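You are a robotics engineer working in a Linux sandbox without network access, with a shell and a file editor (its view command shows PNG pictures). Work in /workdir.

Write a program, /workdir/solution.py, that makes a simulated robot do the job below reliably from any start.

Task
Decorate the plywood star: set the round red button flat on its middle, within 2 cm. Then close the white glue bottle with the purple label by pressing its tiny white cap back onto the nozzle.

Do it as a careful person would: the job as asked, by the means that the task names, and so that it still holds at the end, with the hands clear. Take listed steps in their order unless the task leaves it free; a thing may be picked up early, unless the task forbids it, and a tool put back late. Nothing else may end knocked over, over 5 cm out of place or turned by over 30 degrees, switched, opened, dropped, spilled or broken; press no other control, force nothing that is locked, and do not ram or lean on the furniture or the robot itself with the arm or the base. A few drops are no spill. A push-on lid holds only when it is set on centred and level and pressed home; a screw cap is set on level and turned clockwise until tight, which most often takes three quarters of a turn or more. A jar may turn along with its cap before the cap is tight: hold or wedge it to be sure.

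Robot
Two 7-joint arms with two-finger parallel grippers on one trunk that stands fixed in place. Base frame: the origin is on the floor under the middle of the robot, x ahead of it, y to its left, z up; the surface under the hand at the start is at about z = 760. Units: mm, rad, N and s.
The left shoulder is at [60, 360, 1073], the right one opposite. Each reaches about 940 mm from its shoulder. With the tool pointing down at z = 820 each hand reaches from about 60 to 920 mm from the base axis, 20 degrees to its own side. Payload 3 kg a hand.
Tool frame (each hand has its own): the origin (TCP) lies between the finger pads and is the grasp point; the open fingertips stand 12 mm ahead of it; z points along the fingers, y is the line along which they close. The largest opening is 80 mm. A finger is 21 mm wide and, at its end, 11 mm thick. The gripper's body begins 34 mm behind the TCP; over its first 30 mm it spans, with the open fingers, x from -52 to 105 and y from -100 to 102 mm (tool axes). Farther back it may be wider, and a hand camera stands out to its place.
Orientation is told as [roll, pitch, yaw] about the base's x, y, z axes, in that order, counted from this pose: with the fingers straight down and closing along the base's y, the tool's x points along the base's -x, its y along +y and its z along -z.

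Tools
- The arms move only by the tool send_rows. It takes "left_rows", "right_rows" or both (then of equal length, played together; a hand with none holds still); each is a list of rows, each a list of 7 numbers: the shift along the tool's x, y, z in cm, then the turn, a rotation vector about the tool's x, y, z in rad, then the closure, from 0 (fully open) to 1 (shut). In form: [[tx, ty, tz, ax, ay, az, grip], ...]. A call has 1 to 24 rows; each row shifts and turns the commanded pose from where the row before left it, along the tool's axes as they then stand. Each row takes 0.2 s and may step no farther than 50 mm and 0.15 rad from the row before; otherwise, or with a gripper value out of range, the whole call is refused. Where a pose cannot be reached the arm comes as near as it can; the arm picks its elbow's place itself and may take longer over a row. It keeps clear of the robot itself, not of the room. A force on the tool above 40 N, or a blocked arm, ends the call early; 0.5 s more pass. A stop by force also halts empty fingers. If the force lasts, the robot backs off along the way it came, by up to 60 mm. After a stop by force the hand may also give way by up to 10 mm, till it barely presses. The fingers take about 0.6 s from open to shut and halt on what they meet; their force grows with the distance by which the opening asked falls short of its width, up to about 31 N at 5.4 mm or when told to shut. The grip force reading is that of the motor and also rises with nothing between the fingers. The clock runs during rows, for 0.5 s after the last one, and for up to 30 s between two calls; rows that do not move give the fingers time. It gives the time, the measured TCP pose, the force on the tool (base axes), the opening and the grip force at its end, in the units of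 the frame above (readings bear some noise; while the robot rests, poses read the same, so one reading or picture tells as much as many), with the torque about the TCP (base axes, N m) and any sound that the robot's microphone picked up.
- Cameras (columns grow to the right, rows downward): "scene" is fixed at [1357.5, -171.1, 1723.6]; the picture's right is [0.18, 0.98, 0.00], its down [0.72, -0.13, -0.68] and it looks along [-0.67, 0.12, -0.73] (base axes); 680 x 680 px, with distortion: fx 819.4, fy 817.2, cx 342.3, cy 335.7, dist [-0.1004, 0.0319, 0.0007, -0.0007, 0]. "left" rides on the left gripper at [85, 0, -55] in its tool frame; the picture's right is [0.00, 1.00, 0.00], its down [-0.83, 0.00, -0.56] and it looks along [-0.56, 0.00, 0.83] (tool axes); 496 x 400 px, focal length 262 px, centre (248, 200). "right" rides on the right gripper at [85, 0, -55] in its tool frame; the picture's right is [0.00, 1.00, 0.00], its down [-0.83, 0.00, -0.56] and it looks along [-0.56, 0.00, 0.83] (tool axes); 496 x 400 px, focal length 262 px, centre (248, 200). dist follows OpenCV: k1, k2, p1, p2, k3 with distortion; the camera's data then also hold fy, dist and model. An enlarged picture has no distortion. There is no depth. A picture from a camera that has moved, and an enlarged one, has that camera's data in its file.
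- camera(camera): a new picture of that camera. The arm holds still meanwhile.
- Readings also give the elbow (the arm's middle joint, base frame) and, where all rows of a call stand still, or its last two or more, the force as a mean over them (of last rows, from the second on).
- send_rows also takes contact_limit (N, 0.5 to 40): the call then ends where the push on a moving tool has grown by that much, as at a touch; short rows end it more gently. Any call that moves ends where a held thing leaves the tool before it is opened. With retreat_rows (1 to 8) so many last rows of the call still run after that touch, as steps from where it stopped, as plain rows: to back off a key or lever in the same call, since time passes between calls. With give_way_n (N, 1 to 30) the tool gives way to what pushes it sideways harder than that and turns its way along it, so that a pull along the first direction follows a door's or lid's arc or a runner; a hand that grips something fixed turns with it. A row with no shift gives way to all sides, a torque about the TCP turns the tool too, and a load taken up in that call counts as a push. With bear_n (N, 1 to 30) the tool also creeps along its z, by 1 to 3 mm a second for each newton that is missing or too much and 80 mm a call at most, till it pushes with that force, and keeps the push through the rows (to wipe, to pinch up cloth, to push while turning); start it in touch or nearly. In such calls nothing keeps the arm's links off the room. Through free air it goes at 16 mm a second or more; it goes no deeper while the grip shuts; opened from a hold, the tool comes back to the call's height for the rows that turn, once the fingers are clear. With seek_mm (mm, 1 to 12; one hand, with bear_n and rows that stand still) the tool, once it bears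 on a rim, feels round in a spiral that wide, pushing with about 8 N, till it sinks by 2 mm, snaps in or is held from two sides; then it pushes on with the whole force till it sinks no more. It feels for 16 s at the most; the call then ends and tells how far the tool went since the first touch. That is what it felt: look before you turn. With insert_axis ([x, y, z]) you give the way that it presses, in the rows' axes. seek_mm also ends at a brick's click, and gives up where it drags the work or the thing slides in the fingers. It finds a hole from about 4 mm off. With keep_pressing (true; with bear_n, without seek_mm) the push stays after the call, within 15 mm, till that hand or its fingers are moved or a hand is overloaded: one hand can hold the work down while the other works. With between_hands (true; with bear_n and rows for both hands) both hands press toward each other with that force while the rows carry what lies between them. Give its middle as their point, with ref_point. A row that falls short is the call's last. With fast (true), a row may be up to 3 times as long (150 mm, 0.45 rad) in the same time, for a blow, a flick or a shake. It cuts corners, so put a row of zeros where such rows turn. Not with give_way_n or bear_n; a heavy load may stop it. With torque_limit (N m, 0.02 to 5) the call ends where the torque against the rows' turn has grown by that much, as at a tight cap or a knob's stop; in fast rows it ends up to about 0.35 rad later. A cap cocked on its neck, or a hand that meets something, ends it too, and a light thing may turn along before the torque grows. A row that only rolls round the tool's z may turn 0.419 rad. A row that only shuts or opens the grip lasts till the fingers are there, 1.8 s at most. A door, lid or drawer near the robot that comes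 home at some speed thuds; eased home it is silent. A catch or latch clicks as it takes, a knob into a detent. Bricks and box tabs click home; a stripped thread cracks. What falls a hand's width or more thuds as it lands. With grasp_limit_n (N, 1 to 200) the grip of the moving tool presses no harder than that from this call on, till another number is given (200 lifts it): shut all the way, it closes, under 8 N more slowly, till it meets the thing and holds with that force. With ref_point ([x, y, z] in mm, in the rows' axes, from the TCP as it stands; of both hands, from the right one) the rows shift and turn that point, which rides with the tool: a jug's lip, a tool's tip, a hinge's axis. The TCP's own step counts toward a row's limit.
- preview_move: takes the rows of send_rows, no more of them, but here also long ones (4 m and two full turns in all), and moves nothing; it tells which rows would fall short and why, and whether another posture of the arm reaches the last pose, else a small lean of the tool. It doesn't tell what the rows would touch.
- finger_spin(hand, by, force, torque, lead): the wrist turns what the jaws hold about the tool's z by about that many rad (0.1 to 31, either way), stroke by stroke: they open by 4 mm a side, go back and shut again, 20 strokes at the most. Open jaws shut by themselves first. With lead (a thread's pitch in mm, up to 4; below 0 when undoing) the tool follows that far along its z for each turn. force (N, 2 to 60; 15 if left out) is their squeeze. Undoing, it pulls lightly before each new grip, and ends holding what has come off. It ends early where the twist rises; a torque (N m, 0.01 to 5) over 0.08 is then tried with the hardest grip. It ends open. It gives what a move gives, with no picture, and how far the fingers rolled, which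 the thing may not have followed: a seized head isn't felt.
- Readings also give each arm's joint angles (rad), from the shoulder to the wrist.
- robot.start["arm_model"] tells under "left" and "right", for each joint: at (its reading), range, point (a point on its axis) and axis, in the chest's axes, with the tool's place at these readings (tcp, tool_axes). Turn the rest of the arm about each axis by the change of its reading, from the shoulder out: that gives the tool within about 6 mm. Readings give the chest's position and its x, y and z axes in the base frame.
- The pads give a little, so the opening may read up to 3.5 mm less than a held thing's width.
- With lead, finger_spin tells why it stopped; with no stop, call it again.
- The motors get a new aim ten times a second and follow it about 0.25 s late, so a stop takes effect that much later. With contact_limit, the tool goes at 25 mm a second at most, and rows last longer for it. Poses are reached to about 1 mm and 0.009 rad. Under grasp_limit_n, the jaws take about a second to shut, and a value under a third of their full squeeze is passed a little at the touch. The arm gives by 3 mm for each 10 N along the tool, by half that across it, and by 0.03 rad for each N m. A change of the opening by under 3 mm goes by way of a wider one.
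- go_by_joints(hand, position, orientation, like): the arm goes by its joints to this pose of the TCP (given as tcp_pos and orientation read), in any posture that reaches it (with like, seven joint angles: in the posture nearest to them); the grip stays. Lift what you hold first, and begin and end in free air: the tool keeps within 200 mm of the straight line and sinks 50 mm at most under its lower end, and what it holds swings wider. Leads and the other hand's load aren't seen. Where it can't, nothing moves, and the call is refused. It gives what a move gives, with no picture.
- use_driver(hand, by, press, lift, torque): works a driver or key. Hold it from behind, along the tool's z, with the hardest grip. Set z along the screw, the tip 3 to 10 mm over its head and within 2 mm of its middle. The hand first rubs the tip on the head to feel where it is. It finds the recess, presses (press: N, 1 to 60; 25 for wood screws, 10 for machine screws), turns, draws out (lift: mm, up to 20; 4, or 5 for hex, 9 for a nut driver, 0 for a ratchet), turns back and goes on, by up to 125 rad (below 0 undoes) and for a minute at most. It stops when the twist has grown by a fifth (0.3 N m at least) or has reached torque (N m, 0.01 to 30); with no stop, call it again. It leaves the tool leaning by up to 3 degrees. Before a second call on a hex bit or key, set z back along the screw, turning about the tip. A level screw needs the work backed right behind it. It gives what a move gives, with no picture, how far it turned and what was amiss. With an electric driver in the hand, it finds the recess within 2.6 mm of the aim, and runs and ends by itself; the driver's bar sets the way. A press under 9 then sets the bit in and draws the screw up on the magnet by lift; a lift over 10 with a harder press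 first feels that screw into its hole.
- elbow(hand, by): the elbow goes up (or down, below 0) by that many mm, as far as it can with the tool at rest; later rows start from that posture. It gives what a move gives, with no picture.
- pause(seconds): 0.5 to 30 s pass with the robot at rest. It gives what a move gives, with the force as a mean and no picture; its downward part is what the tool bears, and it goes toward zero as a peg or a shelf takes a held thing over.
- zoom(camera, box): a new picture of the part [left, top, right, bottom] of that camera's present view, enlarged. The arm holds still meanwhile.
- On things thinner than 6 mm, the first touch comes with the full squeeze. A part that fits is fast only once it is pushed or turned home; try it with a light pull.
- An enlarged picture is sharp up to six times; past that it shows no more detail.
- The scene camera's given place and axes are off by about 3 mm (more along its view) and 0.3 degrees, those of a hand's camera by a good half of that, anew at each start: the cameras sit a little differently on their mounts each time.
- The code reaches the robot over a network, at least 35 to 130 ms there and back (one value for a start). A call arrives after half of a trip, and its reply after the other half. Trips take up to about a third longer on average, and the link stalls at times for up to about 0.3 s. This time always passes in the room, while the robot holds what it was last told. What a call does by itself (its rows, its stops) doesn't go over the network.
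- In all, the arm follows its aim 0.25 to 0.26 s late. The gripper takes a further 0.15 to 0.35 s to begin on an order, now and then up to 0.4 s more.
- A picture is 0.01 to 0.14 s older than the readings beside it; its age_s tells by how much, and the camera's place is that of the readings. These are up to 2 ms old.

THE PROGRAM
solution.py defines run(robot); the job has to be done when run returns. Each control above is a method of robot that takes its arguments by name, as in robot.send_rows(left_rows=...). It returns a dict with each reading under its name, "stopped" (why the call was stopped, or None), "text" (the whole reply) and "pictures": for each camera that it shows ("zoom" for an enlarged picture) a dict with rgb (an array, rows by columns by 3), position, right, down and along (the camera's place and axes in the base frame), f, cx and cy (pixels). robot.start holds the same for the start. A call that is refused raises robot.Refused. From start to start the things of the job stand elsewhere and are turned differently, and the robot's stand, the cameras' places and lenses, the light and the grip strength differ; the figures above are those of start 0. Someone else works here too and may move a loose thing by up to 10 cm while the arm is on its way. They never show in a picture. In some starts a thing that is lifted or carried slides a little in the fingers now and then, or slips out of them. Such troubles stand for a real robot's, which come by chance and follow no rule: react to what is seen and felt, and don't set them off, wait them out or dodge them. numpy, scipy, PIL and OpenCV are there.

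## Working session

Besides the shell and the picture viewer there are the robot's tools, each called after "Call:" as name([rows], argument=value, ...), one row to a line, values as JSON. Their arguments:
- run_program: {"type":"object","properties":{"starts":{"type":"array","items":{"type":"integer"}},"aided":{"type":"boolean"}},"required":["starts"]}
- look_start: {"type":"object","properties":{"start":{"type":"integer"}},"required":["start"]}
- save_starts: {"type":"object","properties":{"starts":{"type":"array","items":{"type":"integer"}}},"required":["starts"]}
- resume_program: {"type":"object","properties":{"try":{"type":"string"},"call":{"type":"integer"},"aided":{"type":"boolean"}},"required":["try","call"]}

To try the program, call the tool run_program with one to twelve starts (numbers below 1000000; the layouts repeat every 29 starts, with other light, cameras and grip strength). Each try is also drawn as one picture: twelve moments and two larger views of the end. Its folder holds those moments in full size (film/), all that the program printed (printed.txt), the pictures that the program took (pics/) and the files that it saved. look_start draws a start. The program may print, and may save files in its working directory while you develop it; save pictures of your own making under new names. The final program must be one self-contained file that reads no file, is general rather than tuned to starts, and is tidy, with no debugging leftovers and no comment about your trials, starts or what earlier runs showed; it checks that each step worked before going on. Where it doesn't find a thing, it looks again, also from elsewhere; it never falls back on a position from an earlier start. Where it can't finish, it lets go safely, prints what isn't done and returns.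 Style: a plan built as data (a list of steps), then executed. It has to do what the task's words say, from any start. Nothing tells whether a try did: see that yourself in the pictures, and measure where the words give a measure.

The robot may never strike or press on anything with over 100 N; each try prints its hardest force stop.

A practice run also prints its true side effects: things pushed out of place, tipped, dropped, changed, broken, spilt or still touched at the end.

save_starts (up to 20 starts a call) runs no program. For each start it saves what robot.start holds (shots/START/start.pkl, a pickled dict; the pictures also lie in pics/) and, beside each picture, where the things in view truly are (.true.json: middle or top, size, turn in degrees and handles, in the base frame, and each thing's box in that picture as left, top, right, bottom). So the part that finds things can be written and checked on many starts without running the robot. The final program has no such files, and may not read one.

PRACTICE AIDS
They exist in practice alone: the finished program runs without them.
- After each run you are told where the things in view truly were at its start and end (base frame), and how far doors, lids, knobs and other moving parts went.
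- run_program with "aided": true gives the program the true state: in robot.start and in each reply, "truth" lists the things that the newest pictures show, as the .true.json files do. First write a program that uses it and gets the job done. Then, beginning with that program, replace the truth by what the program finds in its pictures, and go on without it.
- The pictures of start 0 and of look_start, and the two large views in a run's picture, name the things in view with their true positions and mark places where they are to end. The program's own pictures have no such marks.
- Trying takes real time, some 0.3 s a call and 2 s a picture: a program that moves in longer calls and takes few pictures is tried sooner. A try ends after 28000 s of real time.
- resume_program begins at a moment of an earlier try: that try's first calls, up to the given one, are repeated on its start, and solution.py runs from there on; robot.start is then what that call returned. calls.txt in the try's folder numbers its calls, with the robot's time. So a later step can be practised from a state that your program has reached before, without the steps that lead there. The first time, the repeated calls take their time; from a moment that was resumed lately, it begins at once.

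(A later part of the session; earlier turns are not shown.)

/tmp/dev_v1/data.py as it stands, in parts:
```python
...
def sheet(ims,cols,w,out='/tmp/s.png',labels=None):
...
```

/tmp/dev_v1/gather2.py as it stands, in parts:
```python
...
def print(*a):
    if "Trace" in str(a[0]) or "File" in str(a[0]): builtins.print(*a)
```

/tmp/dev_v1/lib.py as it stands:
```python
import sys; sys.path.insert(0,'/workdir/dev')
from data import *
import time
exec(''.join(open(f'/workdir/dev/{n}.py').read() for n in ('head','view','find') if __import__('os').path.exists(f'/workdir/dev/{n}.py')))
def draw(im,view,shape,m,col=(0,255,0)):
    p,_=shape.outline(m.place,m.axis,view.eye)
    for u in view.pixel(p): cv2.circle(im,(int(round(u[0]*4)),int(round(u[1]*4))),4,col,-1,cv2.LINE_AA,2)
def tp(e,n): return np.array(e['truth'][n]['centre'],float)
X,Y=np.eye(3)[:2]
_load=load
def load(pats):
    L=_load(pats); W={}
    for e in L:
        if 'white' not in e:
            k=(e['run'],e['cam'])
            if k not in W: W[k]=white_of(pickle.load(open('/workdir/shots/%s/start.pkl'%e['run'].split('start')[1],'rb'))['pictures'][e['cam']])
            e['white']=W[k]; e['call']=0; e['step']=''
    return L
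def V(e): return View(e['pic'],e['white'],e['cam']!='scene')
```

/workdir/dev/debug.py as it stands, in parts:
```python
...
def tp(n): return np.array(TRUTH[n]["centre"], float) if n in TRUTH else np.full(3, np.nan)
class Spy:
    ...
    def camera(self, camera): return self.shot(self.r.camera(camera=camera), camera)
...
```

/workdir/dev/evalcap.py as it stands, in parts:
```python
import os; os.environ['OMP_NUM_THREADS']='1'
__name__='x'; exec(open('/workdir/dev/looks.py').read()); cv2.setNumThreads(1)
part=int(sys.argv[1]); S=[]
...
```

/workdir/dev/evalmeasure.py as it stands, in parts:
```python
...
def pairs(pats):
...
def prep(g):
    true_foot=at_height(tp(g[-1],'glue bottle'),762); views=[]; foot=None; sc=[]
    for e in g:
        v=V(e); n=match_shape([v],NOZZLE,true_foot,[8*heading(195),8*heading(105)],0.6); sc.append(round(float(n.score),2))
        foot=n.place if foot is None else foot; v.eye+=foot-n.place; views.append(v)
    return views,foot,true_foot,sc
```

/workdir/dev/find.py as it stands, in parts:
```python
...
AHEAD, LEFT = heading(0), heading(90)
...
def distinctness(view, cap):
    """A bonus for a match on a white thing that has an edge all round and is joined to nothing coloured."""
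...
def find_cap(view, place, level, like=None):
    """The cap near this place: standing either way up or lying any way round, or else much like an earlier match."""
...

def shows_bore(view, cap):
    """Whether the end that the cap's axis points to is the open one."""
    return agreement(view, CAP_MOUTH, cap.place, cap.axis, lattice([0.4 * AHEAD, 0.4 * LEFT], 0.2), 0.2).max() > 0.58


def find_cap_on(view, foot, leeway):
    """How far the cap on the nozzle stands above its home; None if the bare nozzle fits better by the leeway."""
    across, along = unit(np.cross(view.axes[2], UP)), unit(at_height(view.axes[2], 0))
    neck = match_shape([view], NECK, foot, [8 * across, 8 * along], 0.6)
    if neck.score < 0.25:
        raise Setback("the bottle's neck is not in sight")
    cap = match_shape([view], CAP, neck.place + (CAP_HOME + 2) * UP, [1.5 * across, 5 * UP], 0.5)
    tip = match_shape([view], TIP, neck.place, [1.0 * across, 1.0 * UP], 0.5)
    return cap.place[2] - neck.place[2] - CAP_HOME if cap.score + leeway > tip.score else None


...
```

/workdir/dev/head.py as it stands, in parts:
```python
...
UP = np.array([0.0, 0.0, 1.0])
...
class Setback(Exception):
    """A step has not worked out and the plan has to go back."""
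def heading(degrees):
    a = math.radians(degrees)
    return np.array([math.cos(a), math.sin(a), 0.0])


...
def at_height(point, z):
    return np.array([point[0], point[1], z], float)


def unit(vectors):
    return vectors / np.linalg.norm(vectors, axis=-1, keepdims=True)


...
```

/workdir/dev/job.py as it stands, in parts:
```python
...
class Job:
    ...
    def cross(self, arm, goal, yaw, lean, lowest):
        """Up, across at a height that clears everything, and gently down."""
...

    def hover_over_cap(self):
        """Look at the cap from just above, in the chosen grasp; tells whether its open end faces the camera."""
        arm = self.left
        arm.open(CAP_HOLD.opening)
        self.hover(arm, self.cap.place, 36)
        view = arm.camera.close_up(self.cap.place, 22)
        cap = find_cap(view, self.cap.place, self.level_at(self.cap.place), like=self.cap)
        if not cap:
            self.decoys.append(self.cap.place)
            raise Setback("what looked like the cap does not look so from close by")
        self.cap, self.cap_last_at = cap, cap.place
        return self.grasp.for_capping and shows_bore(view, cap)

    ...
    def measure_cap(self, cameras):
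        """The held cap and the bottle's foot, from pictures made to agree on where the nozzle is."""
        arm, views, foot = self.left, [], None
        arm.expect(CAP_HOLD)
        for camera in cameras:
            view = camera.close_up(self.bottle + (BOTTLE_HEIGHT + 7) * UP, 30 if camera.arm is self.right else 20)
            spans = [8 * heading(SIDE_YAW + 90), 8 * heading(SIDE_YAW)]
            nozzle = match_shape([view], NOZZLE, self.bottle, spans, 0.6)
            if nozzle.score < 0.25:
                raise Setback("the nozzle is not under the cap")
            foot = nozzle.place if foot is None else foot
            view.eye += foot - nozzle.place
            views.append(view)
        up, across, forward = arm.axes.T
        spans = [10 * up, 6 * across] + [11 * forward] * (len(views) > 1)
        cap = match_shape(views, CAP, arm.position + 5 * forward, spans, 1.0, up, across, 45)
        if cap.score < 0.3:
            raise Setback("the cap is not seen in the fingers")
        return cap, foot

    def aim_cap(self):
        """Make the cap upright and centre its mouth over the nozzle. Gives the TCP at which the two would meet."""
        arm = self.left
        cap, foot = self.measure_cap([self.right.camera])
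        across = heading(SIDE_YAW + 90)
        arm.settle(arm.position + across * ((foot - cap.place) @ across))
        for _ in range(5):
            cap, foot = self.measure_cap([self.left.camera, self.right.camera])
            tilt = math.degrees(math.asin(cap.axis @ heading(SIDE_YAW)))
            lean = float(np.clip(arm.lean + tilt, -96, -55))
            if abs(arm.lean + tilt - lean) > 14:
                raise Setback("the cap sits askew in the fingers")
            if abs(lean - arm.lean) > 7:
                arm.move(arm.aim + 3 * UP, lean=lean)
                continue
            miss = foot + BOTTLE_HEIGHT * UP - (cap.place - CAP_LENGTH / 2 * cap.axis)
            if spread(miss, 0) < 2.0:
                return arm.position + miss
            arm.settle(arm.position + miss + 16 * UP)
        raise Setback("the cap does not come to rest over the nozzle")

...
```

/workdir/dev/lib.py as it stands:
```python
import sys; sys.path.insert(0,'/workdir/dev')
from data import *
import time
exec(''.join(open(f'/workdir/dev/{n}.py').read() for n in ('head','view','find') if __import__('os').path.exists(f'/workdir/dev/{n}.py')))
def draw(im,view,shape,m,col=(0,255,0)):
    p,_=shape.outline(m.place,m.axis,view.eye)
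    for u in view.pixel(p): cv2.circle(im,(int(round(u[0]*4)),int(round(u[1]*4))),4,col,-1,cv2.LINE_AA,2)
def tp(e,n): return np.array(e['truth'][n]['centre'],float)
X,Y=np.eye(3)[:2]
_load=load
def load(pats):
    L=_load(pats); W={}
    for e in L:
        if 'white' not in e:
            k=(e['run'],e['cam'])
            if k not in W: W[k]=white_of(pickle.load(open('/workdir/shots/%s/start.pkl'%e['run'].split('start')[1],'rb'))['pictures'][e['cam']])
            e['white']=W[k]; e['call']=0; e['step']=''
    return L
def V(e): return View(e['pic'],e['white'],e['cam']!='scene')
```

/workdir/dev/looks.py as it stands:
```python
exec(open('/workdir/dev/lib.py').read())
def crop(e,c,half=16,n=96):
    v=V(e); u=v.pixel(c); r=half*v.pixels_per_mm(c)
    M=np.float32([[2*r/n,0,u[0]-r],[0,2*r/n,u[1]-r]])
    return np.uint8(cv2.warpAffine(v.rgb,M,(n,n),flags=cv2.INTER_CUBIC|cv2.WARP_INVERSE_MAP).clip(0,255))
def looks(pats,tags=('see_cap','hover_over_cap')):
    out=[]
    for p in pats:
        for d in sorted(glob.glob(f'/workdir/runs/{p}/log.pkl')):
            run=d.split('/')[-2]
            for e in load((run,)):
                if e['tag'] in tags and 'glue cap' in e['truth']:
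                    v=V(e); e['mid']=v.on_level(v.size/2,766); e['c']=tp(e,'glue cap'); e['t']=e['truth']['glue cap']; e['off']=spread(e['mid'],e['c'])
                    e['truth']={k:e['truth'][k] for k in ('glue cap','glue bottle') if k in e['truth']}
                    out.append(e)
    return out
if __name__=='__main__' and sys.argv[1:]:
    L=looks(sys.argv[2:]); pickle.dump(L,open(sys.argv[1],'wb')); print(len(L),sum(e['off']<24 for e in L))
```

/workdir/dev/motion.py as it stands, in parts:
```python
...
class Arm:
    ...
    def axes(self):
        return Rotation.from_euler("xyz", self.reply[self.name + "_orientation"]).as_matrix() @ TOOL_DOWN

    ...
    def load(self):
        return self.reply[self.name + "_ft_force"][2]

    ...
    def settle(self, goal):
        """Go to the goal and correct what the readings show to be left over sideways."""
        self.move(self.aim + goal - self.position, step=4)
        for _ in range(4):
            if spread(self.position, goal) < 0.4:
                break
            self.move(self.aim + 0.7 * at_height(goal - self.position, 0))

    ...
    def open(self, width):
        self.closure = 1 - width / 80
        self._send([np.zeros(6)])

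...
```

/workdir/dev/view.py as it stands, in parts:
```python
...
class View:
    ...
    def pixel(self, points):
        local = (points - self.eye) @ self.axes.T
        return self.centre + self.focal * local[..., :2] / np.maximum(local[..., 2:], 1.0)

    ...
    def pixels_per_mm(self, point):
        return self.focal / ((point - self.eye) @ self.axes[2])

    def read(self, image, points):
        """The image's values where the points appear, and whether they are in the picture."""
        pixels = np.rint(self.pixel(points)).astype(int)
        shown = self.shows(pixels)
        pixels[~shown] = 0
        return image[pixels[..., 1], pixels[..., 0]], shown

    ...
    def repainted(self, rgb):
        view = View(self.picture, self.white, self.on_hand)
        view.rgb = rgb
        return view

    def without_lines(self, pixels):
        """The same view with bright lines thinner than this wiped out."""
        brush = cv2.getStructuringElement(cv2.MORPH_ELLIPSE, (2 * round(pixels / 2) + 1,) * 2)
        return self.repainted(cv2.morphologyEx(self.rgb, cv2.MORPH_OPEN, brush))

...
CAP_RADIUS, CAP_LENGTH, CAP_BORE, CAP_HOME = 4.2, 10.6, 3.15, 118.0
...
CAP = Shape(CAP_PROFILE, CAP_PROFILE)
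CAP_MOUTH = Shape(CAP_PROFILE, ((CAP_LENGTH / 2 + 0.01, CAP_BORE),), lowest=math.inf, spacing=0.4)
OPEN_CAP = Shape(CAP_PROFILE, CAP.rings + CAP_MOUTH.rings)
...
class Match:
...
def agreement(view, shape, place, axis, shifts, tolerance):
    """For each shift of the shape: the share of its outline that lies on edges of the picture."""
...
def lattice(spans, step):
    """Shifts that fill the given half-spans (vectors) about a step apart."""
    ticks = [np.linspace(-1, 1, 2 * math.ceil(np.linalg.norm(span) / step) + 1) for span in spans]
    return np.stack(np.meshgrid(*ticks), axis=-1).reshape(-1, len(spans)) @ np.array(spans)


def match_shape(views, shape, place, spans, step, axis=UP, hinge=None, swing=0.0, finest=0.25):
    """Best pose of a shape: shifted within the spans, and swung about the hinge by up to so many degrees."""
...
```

View /tmp/s.png

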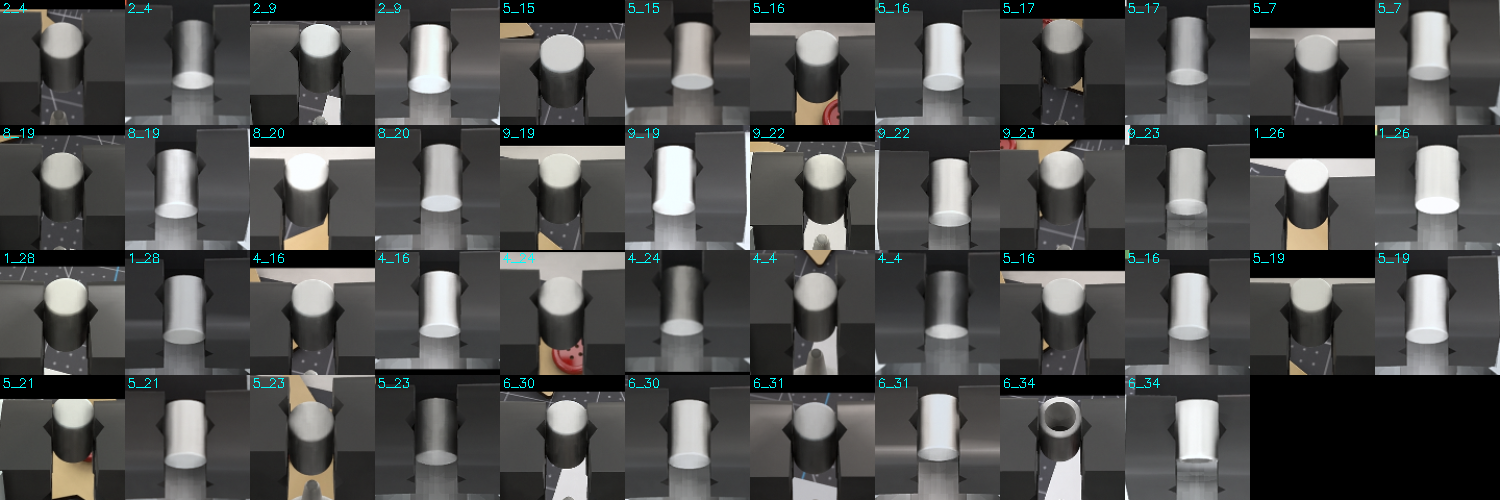

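```bash
cd /workdir && cat > /tmp/a.py <<'E'
exec(open('/workdir/dev/evalmeasure.py').read())
P=pickle.load(open('/tmp/pairs.pkl','rb'))
for g in P:
    if len(g)<2: continue
    views,foot,tf,sc=prep(g); pos,axes,_=g[-1]['pose']['left']; up,across,forward=axes.T
    true=tp(g[-1],'glue cap')-tf+foot-UP
    good=match_shape(views,CAP,true,[2*up,2*across,2*forward],0.5,up,across,30)
    sh=lattice([10*up,6*across,11*forward],1.0); p0=pos+5*forward
    S=np.array([np.mean([agreement(v,CAP,p0,Rotation.from_rotvec(across*a,degrees=True).apply(up),sh,0.7) for v in views],axis=0) for a in range(-45,46,15)]).max(axis=0)
    d=np.linalg.norm(p0+sh-good.place,axis=1); pr=0.001*(np.linalg.norm(p0+sh-(pos+7*forward),axis=1))**2
    bore=agreement(views[0], CAP_MOUTH, good.place, good.axis, lattice([0.6 * AHEAD, 0.6 * LEFT], 0.2), 0.2).max()
    print(g[0]['run'],g[0]['call'],'fine %.2f coarse %.2f margin %.2f with prior %.2f bore %.2f'%(good.score,S[d<2].max(),S[d<2].max()-S[d>3.5].max(),(S-pr)[d<2].max()-(S-pr)[d>3.5].max(),bore),(axes.T@(good.place-pos)).round(1))
E
python3 /tmp/a.py
```

```text
012_start4 357 fine 0.65 coarse 0.93 margin 0.06 with prior 0.10 bore 0.28 [-0.7  0.2  7.7]
012_start9 94 fine 0.58 coarse 0.89 margin 0.09 with prior 0.10 bore 0.37 [0.2 1.8 9.2]
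015_start15 145 fine 0.63 coarse 0.85 margin 0.05 with prior 0.08 bore 0.16 [ 1.7 -0.5  6.6]
015_start16 208 fine 0.60 coarse 0.88 margin 0.09 with prior 0.10 bore 0.27 [0.2 0.5 9. ]
015_start17 135 fine 0.57 coarse 0.86 margin 0.05 with prior 0.05 bore 0.36 [-1.2  0.3 10.5]
015_start7 119 fine 0.53 coarse 0.86 margin 0.07 with prior 0.10 bore 0.28 [0.3 1.2 7.7]
015_start7 122 fine 0.60 coarse 0.88 margin 0.08 with prior 0.12 bore 0.33 [0.3 0.6 7.6]
018_start19 70 fine 0.62 coarse 0.83 margin 0.01 with prior 0.04 bore 0.29 [ 0.2 -0.5  6.3]
018_start20 60 fine 0.56 coarse 0.87 margin 0.09 with prior 0.11 bore 0.19 [ 0.2 -1.4  8.2]
019_start19 113 fine 0.62 coarse 0.78 margin 0.03 with prior 0.04 bore 0.35 [ 0.6 -0.5  9.4]
019_start22 124 fine 0.57 coarse 0.85 margin 0.03 with prior 0.08 bore 0.38 [-0.6  2.1  8.5]
019_start22 131 fine 0.58 coarse 0.88 margin 0.00 with prior 0.05 bore 0.33 [-0.7  2.   8.4]
019_start23 142 fine 0.59 coarse 0.84 margin 0.05 with prior 0.05 bore 0.19 [-1.8  0.4  9.9]
021_start26 581 fine 0.74 coarse 0.96 margin 0.17 with prior 0.18 bore 0.26 [ 0.9 -0.8 11. ]
021_start26 585 fine 0.75 coarse 0.89 margin 0.11 with prior 0.10 bore 0.30 [ 0.7 -0.7 10.5]
021_start28 258 fine 0.60 coarse 0.90 margin 0.10 with prior 0.13 bore 0.24 [0.8 0.4 7.1]
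024_start16 110 fine 0.60 coarse 0.88 margin 0.09 with prior 0.12 bore 0.19 [1.  0.6 7.7]
024_start16 113 fine 0.56 coarse 0.89 margin 0.07 with prior 0.09 bore 0.24 [1.3 0.1 7.8]
024_start24 146 fine 0.61 coarse 0.86 margin 0.09 with prior 0.14 bore 0.16 [ 0.2 -0.6  5. ]
024_start24 152 fine 0.63 coarse 0.83 margin 0.03 with prior 0.06 bore 0.20 [ 0.6 -0.2  5.5]
024_start4 126 fine 0.66 coarse 0.87 margin 0.07 with prior 0.09 bore 0.26 [-1.4  0.3  6. ]
024_start4 129 fine 0.66 coarse 0.92 margin 0.11 with prior 0.12 bore 0.23 [-1.   0.3  5.7]
025_start16 110 fine 0.64 coarse 0.89 margin 0.07 with prior 0.09 bore 0.27 [0.3 0.8 9. ]
025_start19 194 fine 0.62 coarse 0.86 margin 0.02 with prior 0.06 bore 0.24 [ 1.4 -0.3  9.2]
025_start19 197 fine 0.58 coarse 0.82 margin 0.07 with prior 0.10 bore 0.38 [ 1.4 -0.6  8.6]
025_start21 168 fine 0.59 coarse 0.86 margin 0.10 with prior 0.10 bore 0.27 [-0.3  1.5 11.9]
025_start21 173 fine 0.58 coarse 0.87 margin 0.08 with prior 0.07 bore 0.38 [-0.3  1.6 11.7]
025_start23 106 fine 0.57 coarse 0.93 margin 0.08 with prior 0.10 bore 0.26 [-2.1  0.2  3.8]
025_start23 110 fine 0.58 coarse 0.87 margin 0.09 with prior 0.10 bore 0.22 [-2.2  0.5  3.8]
026_start30 174 fine 0.57 coarse 0.88 margin 0.04 with prior 0.10 bore 0.39 [ 0.3  1.1 10.1]
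026_start31 234 fine 0.57 coarse 0.87 margin 0.08 with prior 0.09 bore 0.23 [-1.2  0.4  9.3]
026_start34 161 fine 0.54 coarse 0.88 margin 0.02 with prior 0.04 bore 0.70 [-1.  -0.8 12.8]
026_start34 164 fine 0.57 coarse 0.85 margin -0.00 with prior 0.02 bore 0.69 [-0.7 -0.3 12.7]
026_start34 249 fine 0.57 coarse 0.82 margin -0.01 with prior 0.03 bore 0.31 [-1.4 -0.6 10.4]
026_start34 253 fine 0.59 coarse 0.81 margin 0.05 with prior 0.06 bore 0.23 [-1.6 -0.4 10.3]
026_start34 257 fine 0.56 coarse 0.83 margin 0.03 with prior 0.08 bore 0.26 [-1.6 -0.5 10.7]
```

```bash
cd /workdir && cat > /tmp/a.py <<'E'
exec(open('/workdir/dev/evalmeasure.py').read())
P=pickle.load(open('/tmp/pairs.pkl','rb')); R=[]
for g in P:
    if len(g)<2: continue
    views,foot,tf,sc=prep(g); pos,axes,_=g[-1]['pose']['left']; up,across,forward=axes.T
    true=tp(g[-1],'glue cap')-tf+foot-UP
    good=match_shape(views,CAP,true,[2*up,2*across,2*forward],0.5,up,across,30)
    sh=lattice([9*up,4*across,10*forward],0.8); p0=pos+6*forward
    S=[];B=[];C=[]
    grey=[np.log(cv2.GaussianBlur(v.rgb.min(axis=2),(0,0),2)+15) for v in views]
    for a in range(-45,46,15):
        ax=Rotation.from_rotvec(across*a,degrees=True).apply(up)
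        S.append(np.mean([agreement(v,CAP,p0,ax,sh,0.56) for v in views],axis=0))
        f=np.cross(ax,across); ring=np.array([np.cos(t)*across+np.sin(t)*f for t in np.arange(8)*np.pi/4])
        top=(p0+sh)[:,None]+CAP_LENGTH/2*ax
        B.append(np.mean([np.exp(v.read(gr,top+3.4*ring)[0]).mean(axis=1)/v.brightest for v,gr in zip(views,grey)],axis=0))
        C.append(np.mean([(v.read(gr,top+3.2*ring)[0].mean(axis=1)-v.read(gr,top+6.5*np.array([across,-across]))[0].mean(axis=1)).clip(0,1) for v,gr in zip(views,grey)],axis=0))
    d=np.linalg.norm(p0+sh-good.place,axis=1); pr=(np.linalg.norm(p0+sh-(pos+7*forward),axis=1))**2
    R.append((g[0]['run'],g[0]['call'],np.float32(S),np.float32(B),np.float32(C),d,pr))
pickle.dump(R,open('/tmp/marg.pkl','wb'))
for wb,wc,wp in ((0,0,0),(0,0,.001),(.3,0,0),(.3,0,.001),(.6,0,.001),(0,.2,.001),(0,.4,.001),(0,.4,0.0005),(1,0,.001)):
    m=[]
    for run,call,S,B,C,d,pr in R:
        T=(S+wb*B+wc*C-wp*pr).max(axis=0); m.append(T[d<2].max()-T[d>3.5].max())
    print(wb,wc,wp,np.sort(m)[:6].round(2),np.median(m).round(2))
E
python3 /tmp/a.py
```

```text
0 0 0 [-0.04  0.04  0.04  0.04  0.05  0.05] 0.09
0 0 0.001 [0.   0.02 0.05 0.05 0.08 0.08] 0.11
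0.3 0 0 [0.02 0.09 0.09 0.09 0.11 0.11] 0.14
0.3 0 0.001 [0.04 0.08 0.1  0.1  0.13 0.13] 0.17
0.6 0 0.001 [0.06 0.13 0.14 0.14 0.14 0.15] 0.19
0 0.2 0.001 [0.03 0.08 0.09 0.09 0.09 0.13] 0.16
0 0.4 0.001 [0.04 0.05 0.08 0.12 0.13 0.14] 0.18
0 0.4 0.0005 [0.01 0.05 0.07 0.1  0.13 0.14] 0.17
1 0 0.001 [0.06 0.09 0.13 0.13 0.14 0.15] 0.21
```

```bash
cd /workdir && python3 - <<'E'
p='dev/find.py'; s=open(p).read()
s=s.replace('''def find_cap_on(view''','''def find_held_cap(views, tcp, axes):
    """The cap between the fingers: roughly, favouring a bright top near the middle of the pads, then exactly."""
    up, across, forward = axes.T
    middle, spans = tcp + 7 * forward, [9 * up, 6 * across, 10 * forward][:1 + len(views)]
    rim = CAP_LENGTH / 2 * up + 3.4 * np.array([across, -across, forward, -forward])
    shifts, rough = lattice(spans, 0.8), []
    for turn in Rotation.from_rotvec(np.outer(range(-45, 46, 15), across), degrees=True):
        scores = -0.001 * (shifts ** 2).sum(axis=1)
        for view in views:
            light = view.read(view.rgb.min(axis=2) / view.brightest, middle + shifts[:, None] + turn.apply(rim))[0]
            fit = agreement(view, CAP, middle, turn.apply(up), shifts, 0.56)
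            scores += (fit + 0.6 * light.mean(axis=1)) / len(views)
        rough.append(Match(middle + shifts[scores.argmax()], turn.apply(up), scores.max()))
    best = max(rough, key=lambda match: match.score)
    cap = match_shape(views, CAP, best.place, unit(np.array(spans)), 1.0, best.axis, across, 15)
    return cap if cap.score > 0.3 else None


def find_cap_on(view''')
open(p,'w').write(s)
p='dev/job.py'; s=open(p).read()
old=s[s.index("        up, across, forward = arm.axes.T\n"):s.index("        return cap, foot")]
s=s.replace(old,'''        cap = find_held_cap(views, arm.position, arm.axes)
        if not cap:
            raise Setback("the cap is not seen in the fingers")
        if len(views) > 1 and shows_bore(views[0], cap):
            raise Setback("the cap is held with its mouth up")
''')
s=s.replace("30 if camera.arm is self.right else 20)","30 if camera.arm is self.right else 25)")
s=s.replace("if nozzle.score < 0.25:","if nozzle.score < 0.2:")
s=s.replace("arm.settle(arm.position + miss + 16 * UP)","arm.settle(arm.position + miss + 18 * UP)")
open(p,'w').write(s)
E
cat > /tmp/a.py <<'E'
exec(open('/workdir/dev/evalmeasure.py').read())
P=pickle.load(open('/tmp/pairs.pkl','rb')); E=[]; t=time.time()
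for g in P:
    views,foot,tf,sc=prep(g); pos,axes,_=g[-1]['pose']['left']
    cap=find_held_cap(views,pos,axes)
    err=(cap.place-foot)-(tp(g[-1],'glue cap')-tf)
    if len(g)==2:
        E.append(err)
        if shows_bore(views[0],cap) or np.abs(err).max()>1.7: print(g[0]['run'],g[0]['call'],err.round(1),shows_bore(views[0],cap))
    elif abs(err@heading(15))>1: print('single',g[0]['run'],g[0]['cam'],err@heading(15))
print(np.mean(E,0),np.std(E,0),(time.time()-t)/len(P))
E
python3 /tmp/a.py
cat > /tmp/b.py <<'E'
exec(open('/workdir/dev/looks.py').read().split("if __name__")[0])
L=[e for e in looks(['02[1-6]_*'],('hover_over_cap',)) if e['off']<12]
ims=[];labs=[]
for e in L:
    v=V(e); pos,axes,_=e['pose']['left']; ax=unit(at_height(axes[:,0],0))
    if abs(axes[2,2])<0.99: continue
    cap=find_cap(v,e['mid'],761,like=Match(e['mid'],ax,1))
    if not cap: ims.append(crop(e,e['c'],12,110)); labs.append(e['run'][2:].replace('start','')+' none'); continue
    b=agreement(v, CAP_MOUTH, cap.place, cap.axis, lattice([0.4 * AHEAD, 0.4 * LEFT], 0.2), 0.2).max()
    e['cap']=cap
    ims.append(crop(e,cap.place,12,110)); labs.append(e['run'][2:].replace('start','')+' %.2f'%b)
pickle.dump(L,open('/tmp/hovers.pkl','wb'))
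sheet(ims,12,125,labels=labs)
E
python3 /tmp/b.py
```

```text
026_start34 161 [ 0.2  0.2 -1. ] True
026_start34 164 [ 0.3  0.3 -1.1] True
single 026_start34 left 3.812733575674312
[ 0.23172937 -0.30052999 -0.90826142] [0.40049297 0.56641635 0.37966845] 2.7663157516055636
```

View /tmp/s.png

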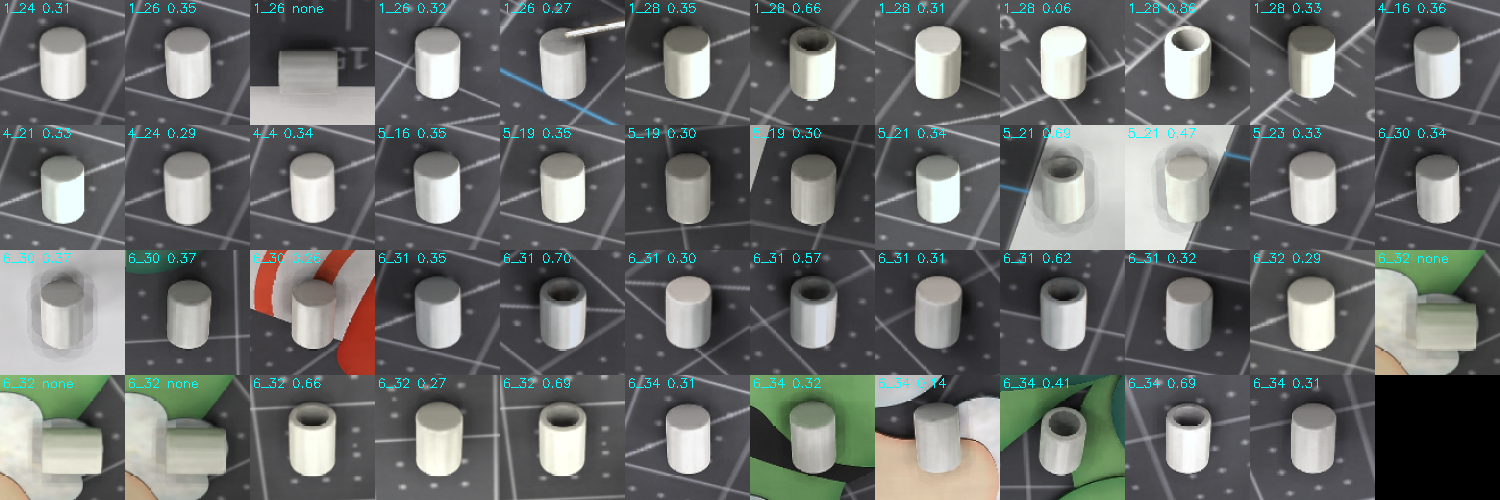

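```bash
cd /workdir && cat > /tmp/b.py <<'E'
exec(open('/workdir/dev/evalmeasure.py').read())
def ratio(view,cap):
    side=unit(np.cross(cap.axis,cap.place-view.eye)); circle=np.array([heading(a)[:2] for a in range(0,360,20)])@[side,np.cross(cap.axis,side)]
    face=cap.place+CAP_LENGTH/2*cap.axis
    light=view.rgb.mean(axis=2)
    bore,rim=(view.read(light,face+r*circle)[0] for r in (1.6,3.7))
    return np.median(bore)/np.median(rim), np.percentile(bore,30)/np.median(rim)
L=pickle.load(open('/tmp/hovers.pkl','rb')); out=[]
for e in L:
    if 'cap' in e: out.append((*np.round(ratio(V(e),e['cap']),2),e['run'][1:],e['call']))
for o in sorted(out)[:14]: print(o)
print(len(out))
P=pickle.load(open('/tmp/pairs.pkl','rb')); out=[]
for g in P:
    if len(g)<2: continue
    views,foot,tf,sc=prep(g); pos,axes,_=g[-1]['pose']['left']; up,across,forward=axes.T
    good=match_shape(views,CAP,tp(g[-1],'glue cap')-tf+foot-UP,[2*up,2*across,2*forward],0.5,up,across,30)
    out.append((*np.round(ratio(views[0],good),2),g[0]['run'][1:],g[0]['call']))
for o in sorted(out)[:5]: print(o)
E
python3 /tmp/b.py | sed 's/np.float32//g'
```

```text
((0.35), (0.32), '26_start31', 158)
((0.44), (0.34), '26_start31', 119)
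((0.46), (0.34), '21_start28', 126)
((0.49), (0.27), '26_start32', 543)
((0.49), (0.33), '21_start28', 215)
((0.5), (0.36), '26_start31', 201)
((0.53), (0.34), '26_start32', 413)
((0.64), (0.39), '26_start34', 217)
((0.68), (0.49), '25_start21', 131)
((0.86), (0.8), '26_start34', 102)
((0.88), (0.84), '21_start26', 551)
((0.92), (0.91), '26_start34', 69)
((0.95), (0.93), '21_start28', 33)
((0.97), (0.97), '26_start32', 420)
43
((0.41), (0.33), '26_start34', 161)
((0.47), (0.39), '26_start34', 164)
((1.0), (1.0), '15_start15', 145)
((1.01), (1.01), '18_start20', 60)
((1.01), (1.01), '21_start26', 581)
```

```bash
cd /workdir && cat > /tmp/c.py <<'E'
exec(open('/tmp/b.py').read().split("L=pickle")[0])
L=pickle.load(open('/tmp/hovers.pkl','rb')); ims=[]
for e in L:
    if 'cap' in e and e['run']=='026_start34' and 60<e['call']<220:
        v=V(e); im=np.uint8(v.rgb.clip(0,255)).copy(); draw(im,v,OPEN_CAP,e['cap']); u=v.pixel(e['cap'].place).astype(int); ims.append(im[u[1]-110:u[1]+110,u[0]-110:u[0]+110]); print(e['call'],ratio(v,e['cap']),e['cap'],e['t'])
sheet(ims,4,300)
E
python3 /tmp/c.py | cut -c1-420
```

```text
69 (np.float32(0.92375606), np.float32(0.91254926)) Match(place=array([679.03645609, 297.80016772, 766.2       ]), axis=array([0.44592163, 0.89507201, 0.        ]), score=np.float64(0.932474701889985)) {'name': 'glue cap', 'centre': [679.0, 299.0, 769.0], 'size': [9.0, 9.0, 11.0], 'yaw': -24.0, 'tilt': 90, 'foot_top_z': [764.0, 774.0]}
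102 (np.float32(0.85635763), np.float32(0.7974879)) Match(place=array([678.53447531, 247.19509098, 766.2       ]), axis=array([-0.44466152,  0.89569869,  0.        ]), score=np.float64(0.557490763697073)) {'name': 'glue cap', 'centre': [679.0, 247.0, 767.0], 'size': [9.0, 9.0, 11.0], 'yaw': 24.0, 'tilt': 103, 'foot_top_z': [760.0, 774.0]}
137 (np.float32(1.6819608), np.float32(1.4630061)) Match(place=array([710.02792437, 293.55864887, 766.2       ]), axis=array([0.13370178, 0.99102161, 0.        ]), score=np.float64(0.7755416168994105)) {'name': 'glue cap', 'centre': [710.0, 293.0, 767.0], 'size': [9.0, 9.0, 11.0], 'yaw': 174.0, 'tilt': 103, 'foot_top_z': [762.0, 773.0]}
217 (np.float32(0.6402828), np.float32(0.39273524)) Match(place=array([705.33471833, 113.31506651, 766.2       ]), axis=array([ 0.96597931, -0.25861935,  0.        ]), score=np.float64(0.9157176036841748)) {'name': 'glue cap', 'centre': [704.0, 114.0, 767.0], 'size': [9.0, 9.0, 11.0], 'yaw': 73.0, 'tilt': 90, 'foot_top_z': [760.0, 773.0]}
```

View /tmp/s.png

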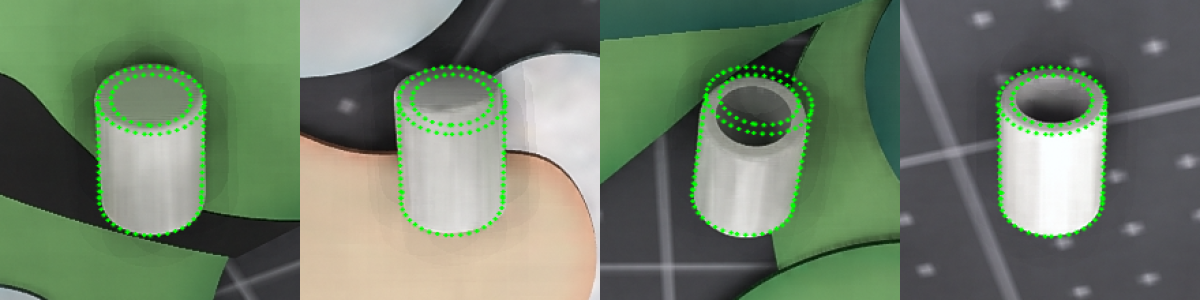

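```bash
cd /workdir && python3 - <<'E'
p='dev/find.py'; s=open(p).read()
old=s[s.index("def shows_bore("):s.index("def find_held_cap(")]
s=s.replace(old,'''def shows_bore(view, cap):
    """Whether the end that the cap's axis points to is the open one: a bright rim round a darker middle."""
    side = unit(np.cross(cap.axis, cap.place - view.eye))
    circle = Rotation.from_rotvec(np.outer(range(0, 360, 20), cap.axis), degrees=True).apply(side)
    faces = cap.place + CAP_LENGTH / 2 * cap.axis + lattice([0.8 * side, 1.6 * cap.axis], 0.4)[:, None]
    middle, rim = (np.percentile(view.read(view.rgb.mean(axis=2), faces + radius * circle)[0], 25, axis=1)
                   for radius in (1.6, 3.7))
    return (middle / (rim + 1)).min() < 0.7


''')
open(p,'w').write(s)
E
cat > /tmp/b.py <<'E'
exec(open('/workdir/dev/evalmeasure.py').read())
src=open('/workdir/dev/find.py').read(); src=src[src.index('def shows_bore('):src.index('def find_held_cap(')].replace(' < 0.7','').replace('shows_bore','ratio'); exec(src)
L=pickle.load(open('/tmp/hovers.pkl','rb')); out=[]
for e in L:
    if 'cap' in e: out.append((round(float(ratio(V(e),e['cap'])),2),e['run'][1:],e['call']))
print(sorted(out)[:16])
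P=pickle.load(open('/tmp/pairs.pkl','rb')); out=[]
for g in P:
    if len(g)<2: continue
    views,foot,tf,sc=prep(g); pos,axes,_=g[-1]['pose']['left']; up,across,forward=axes.T
    good=match_shape(views,CAP,tp(g[-1],'glue cap')-tf+foot-UP,[2*up,2*across,2*forward],0.5,up,across,30)
    out.append((round(float(ratio(views[0],good)),2),g[0]['run'][1:],g[0]['call']))
print(sorted(out)[:6])
exec(open('/workdir/dev/looks.py').read().split("if __name__")[0]); out=[]
for e in looks(['01[2-9]_*'],('hover_over_cap',)):
    if e['off']>12 or 'pose' not in e: continue
    v=V(e); pos,axes,_=e['pose']['left']; ax=unit(at_height(axes[:,0],0))
    if abs(axes[2,2])<0.99: continue
    cap=find_cap(v,e['mid'],761,like=Match(e['mid'],ax,1))
    if cap: out.append((round(float(ratio(v,cap)),2),round(float(agreement(v, CAP_MOUTH, cap.place, cap.axis, lattice([0.4 * AHEAD, 0.4 * LEFT], 0.2), 0.2).max()),2)))
print(sorted(out))
E
python3 /tmp/b.py
```

```text
[(0.19, '26_start32', 543), (0.21, '26_start34', 217), (0.23, '26_start31', 201), (0.23, '26_start32', 413), (0.25, '21_start28', 126), (0.27, '21_start28', 215), (0.29, '26_start31', 158), (0.31, '26_start34', 137), (0.33, '26_start31', 119), (0.44, '25_start21', 131), (0.68, '26_start30', 72), (0.74, '25_start21', 138), (0.82, '26_start30', 144), (0.86, '21_start26', 551), (0.94, '24_start21', 121), (0.96, '26_start30', 108)]
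[(0.37, '26_start34', 161), (0.37, '26_start34', 164), (1.01, '15_start15', 145), (1.02, '21_start26', 585), (1.04, '21_start26', 581), (1.04, '25_start21', 168)]
[(0.2, 0.68), (0.21, 0.66), (0.23, 0.58), (0.31, 0.74), (0.39, 0.65), (0.4, 0.66), (0.4, 0.69), (0.4, 0.71), (0.41, 0.66), (0.42, 0.67), (0.42, 0.68), (0.42, 0.72), (0.42, 0.84), (0.44, 0.67), (0.44, 0.84), (0.45, 0.8), (0.45, 0.82), (0.46, 0.77), (0.5, 0.83), (0.62, 0.25), (0.67, 0.22), (0.67, 0.3), (0.72, 0.31), (0.73, 0.25), (0.75, 0.25), (0.78, 0.49), (0.79, 0.47), (0.95, 0.36), (0.95, 0.39), (0.96, 0.24), (0.97, 0.32), (0.98, 0.26), (0.98, 0.3), (0.99, 0.22), (0.99, 0.3), (0.99, 0.32), (0.99, 0.34), (0.99, 0.35), (0.99, 0.35), (1.0, 0.27), (1.0, 0.28), (1.0, 0.3), (1.0, 0.31), (1.0, 0.33), (1.0, 0.33), (1.0, 0.33), (1.0, 0.34), (1.0, 0.36), (1.0, 0.37), (1.01, 0.25), (1.01, 0.28), (1.01, 0.29), (1.01, 0.29), (1.01, 0.3), (1.01, 0.31), (1.01, 0.31), (1.01, 0.32), (1.01, 0.33), (1.01, 0.34), (1.01, 0.35), (1.01, 0.35), (1.02, 0.3), (1.02, 0.32), (1.02, 0.34), (1.02, 0.34), (1.02, 0.34), (1.02, 0.39), (1.02, 0.39), (1.02, 0.4), (1.03, 0.39)]
```

```bash
cd /workdir && sed -i 's/return (middle \/ (rim + 1)).min() < 0.7/return (middle \/ (rim + 1)).min() < 0.56/' dev/find.py && cat > /tmp/b.py <<'E'
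exec(open('/workdir/dev/looks.py').read().split("if __name__")[0])
L=[e for e in looks(['026_start32'],('hover_over_cap',))]
ims=[]
for e in L:
    v=V(e); ax=heading(e['t']['yaw']+90)
    cap=find_cap(v,e['mid'],761,like=Match(e['mid'],ax,1))
    print(e['call'],e['off'].round(1),e['t'],cap)
    im=np.uint8(v.rgb.clip(0,255)).copy()
    if cap: draw(im,v,CAP,cap)
    ims.append(im)
sheet(ims,4,330)
E
python3 /tmp/b.py | sed 's/array//g; s/np.float64//g' | cut -c1-300
```

```text
33 1.6 {'name': 'glue cap', 'centre': [742.0, 136.0, 766.0], 'size': [9.0, 9.0, 11.0], 'yaw': -70.0, 'tilt': 90, 'foot_top_z': [762.0, 771.0]} Match(place=([739.70253763, 133.52553951, 766.2       ]), axis=([0.93969262, 0.34202014, 0.        ]), score=(0.829209161299163))
76 4.3 {'name': 'glue cap', 'centre': [715.0, 237.0, 768.0], 'size': [9.0, 9.0, 11.0], 'yaw': 54.0, 'tilt': 89, 'foot_top_z': [762.0, 775.0]} None
117 260.2 {'name': 'glue cap', 'centre': [715.0, 237.0, 768.0], 'size': [9.0, 9.0, 11.0], 'yaw': 54.0, 'tilt': 89, 'foot_top_z': [762.0, 775.0]} None
239 2.1 {'name': 'glue cap', 'centre': [715.0, 237.0, 768.0], 'size': [9.0, 9.0, 11.0], 'yaw': 54.0, 'tilt': 89, 'foot_top_z': [762.0, 775.0]} None
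375 2.9 {'name': 'glue cap', 'centre': [715.0, 237.0, 768.0], 'size': [9.0, 9.0, 11.0], 'yaw': 54.0, 'tilt': 89, 'foot_top_z': [762.0, 775.0]} None
413 3.0 {'name': 'glue cap', 'centre': [749.0, 214.0, 767.0], 'size': [9.0, 9.0, 11.0], 'yaw': 86.0, 'tilt': 90, 'foot_top_z': [760.0, 773.0]} Match(place=([745.9591745 , 212.23435377, 766.2       ]), axis=([-0.99756405,  0.06975647,  0.        ]), score=(0.7334130548783555))
420 3.7 {'name': 'glue cap', 'centre': [749.0, 214.0, 767.0], 'size': [9.0, 9.0, 11.0], 'yaw': 86.0, 'tilt': 90, 'foot_top_z': [760.0, 773.0]} Match(place=([753.16821514, 214.84563266, 766.2       ]), axis=([-0.99756405,  0.06975647,  0.        ]), score=(0.7909748399757563))
543 4.5 {'name': 'glue cap', 'centre': [749.0, 214.0, 767.0], 'size': [9.0, 9.0, 11.0], 'yaw': 86.0, 'tilt': 90, 'foot_top_z': [760.0, 773.0]} Match(place=([746.21341848, 212.05923721, 766.2       ]), axis=([-0.99756405,  0.06975647,  0.        ]), score=(0.7333842625973396))
```

View /tmp/s.png

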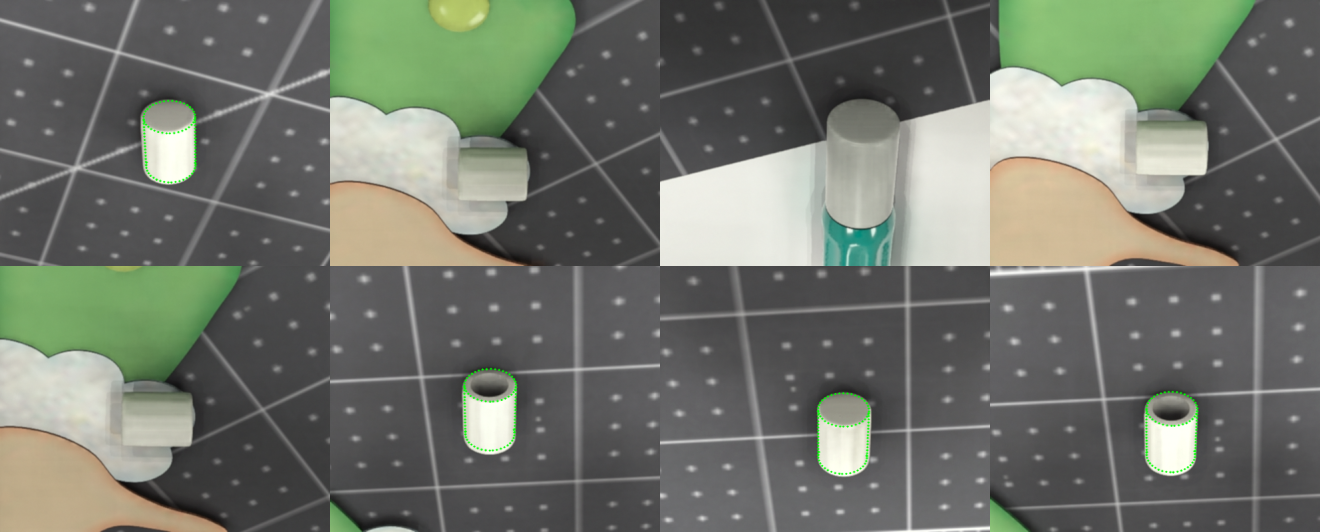

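```bash
cd /workdir && cat > /tmp/b.py <<'E'
exec(open('/workdir/dev/looks.py').read().split("if __name__")[0])
L=[e for e in looks(['01[3-9]_*','02*'],('hover_over_cap',)) if 'pose' in e]
def raw(view,place,axes):
    smooth = view.without_lines(1.6 * view.pixels_per_mm(place))
    plain = view.repainted(np.maximum(smooth.rgb, np.float32(0.4 * smooth.brightest)))
    ms=[match_shape([plain], CAP, at_height(place,766.2), [8*AHEAD,8*LEFT], 0.5, a, UP, 15) for a in axes]
    m=max(ms,key=lambda m:m.score); return m,distinctness(view,m)
T=[];F=[]
for e in L:
    v=V(e)
    if e['off']<10 and 60<e['t'].get('tilt',90)<120:
        m,d=raw(v,e['mid'],[heading(e['t']['yaw']+90)]); T.append((round(float(m.score+d),2),round(float(m.score),2),e['run'][1:],e['call']))
    elif e['off']>25:
        m,d=raw(v,e['mid'],[heading(a) for a in range(0,180,45)]); F.append((round(float(m.score+d),2),round(float(m.score),2),e['run'][1:],e['call'],e['mid'][:2].round().tolist()))
print(len(T)); print(sorted(T)[:16]); print(sorted(F)[::-1][:16])
E
python3 /tmp/b.py
```

```text
157
[(-0.85, 0.15, '13_start12', 873), (-0.84, 0.16, '13_start12', 371), (-0.83, 0.17, '13_start12', 391), (-0.83, 0.17, '13_start12', 413), (-0.83, 0.17, '13_start12', 454), (-0.83, 0.17, '13_start12', 853), (-0.83, 0.17, '13_start12', 893), (-0.82, 0.18, '13_start12', 343), (-0.82, 0.18, '13_start12', 499), (-0.82, 0.18, '13_start12', 519), (-0.82, 0.18, '13_start12', 582), (-0.82, 0.18, '13_start12', 602), (-0.82, 0.18, '13_start12', 623), (-0.82, 0.18, '13_start12', 664), (-0.82, 0.18, '13_start12', 685), (-0.82, 0.18, '13_start12', 727)]
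[(0.33, 0.43, '21_start26', 174, [525.0, 118.0]), (0.31, 0.37, '19_start21', 612, [567.0, 119.0]), (0.27, 0.41, '19_start21', 448, [566.0, 119.0]), (0.26, 0.33, '19_start21', 425, [566.0, 121.0]), (0.25, 0.46, '21_start24', 763, [461.0, 169.0]), (0.25, 0.43, '19_start21', 373, [566.0, 120.0]), (0.24, 0.48, '21_start24', 189, [573.0, 118.0]), (0.23, 0.47, '21_start26', 210, [680.0, 183.0]), (0.22, 0.45, '21_start24', 236, [654.0, 167.0]), (0.21, 0.37, '19_start21', 635, [566.0, 119.0]), (0.2, 0.44, '21_start24', 642, [461.0, 44.0]), (0.19, 0.4, '21_start24', 1004, [574.0, 120.0]), (0.12, 0.37, '21_start26', 269, [635.0, 105.0]), (0.12, 0.36, '19_start21', 332, [460.0, 175.0]), (0.07, 0.32, '21_start24', 604, [545.0, 42.0]), (0.07, 0.31, '26_start32', 117, [548.0, 37.0])]
```

```bash
cd /workdir && sed -i 's/print(sorted(T)\[:16\]); print(sorted(F)\[::-1\]\[:16\])/print([t for t in sorted(T) if t[2]!="13_start12"][:16]); print(sorted(F,key=lambda f:-f[1])[:5])/' /tmp/b.py && python3 /tmp/b.py
```

```text
157
[(0.27, 0.46, '26_start32', 76), (0.35, 0.44, '26_start32', 239), (0.35, 0.47, '26_start32', 375), (0.4, 0.45, '13_start13', 138), (0.41, 0.41, '21_start28', 70), (0.41, 0.43, '13_start13', 118), (0.41, 0.46, '13_start11', 279), (0.42, 0.41, '21_start26', 460), (0.44, 0.45, '13_start11', 366), (0.44, 0.5, '13_start13', 111), (0.45, 0.5, '13_start11', 251), (0.46, 0.54, '13_start11', 312), (0.48, 0.45, '13_start11', 360), (0.48, 0.55, '13_start11', 333), (0.54, 0.45, '13_start13', 145), (0.56, 0.42, '26_start34', 102)]
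[(0.24, 0.48, '21_start24', 189, [573.0, 118.0]), (0.23, 0.47, '21_start26', 210, [680.0, 183.0]), (0.25, 0.46, '21_start24', 763, [461.0, 169.0]), (0.22, 0.45, '21_start24', 236, [654.0, 167.0]), (0.2, 0.44, '21_start24', 642, [461.0, 44.0])]
```

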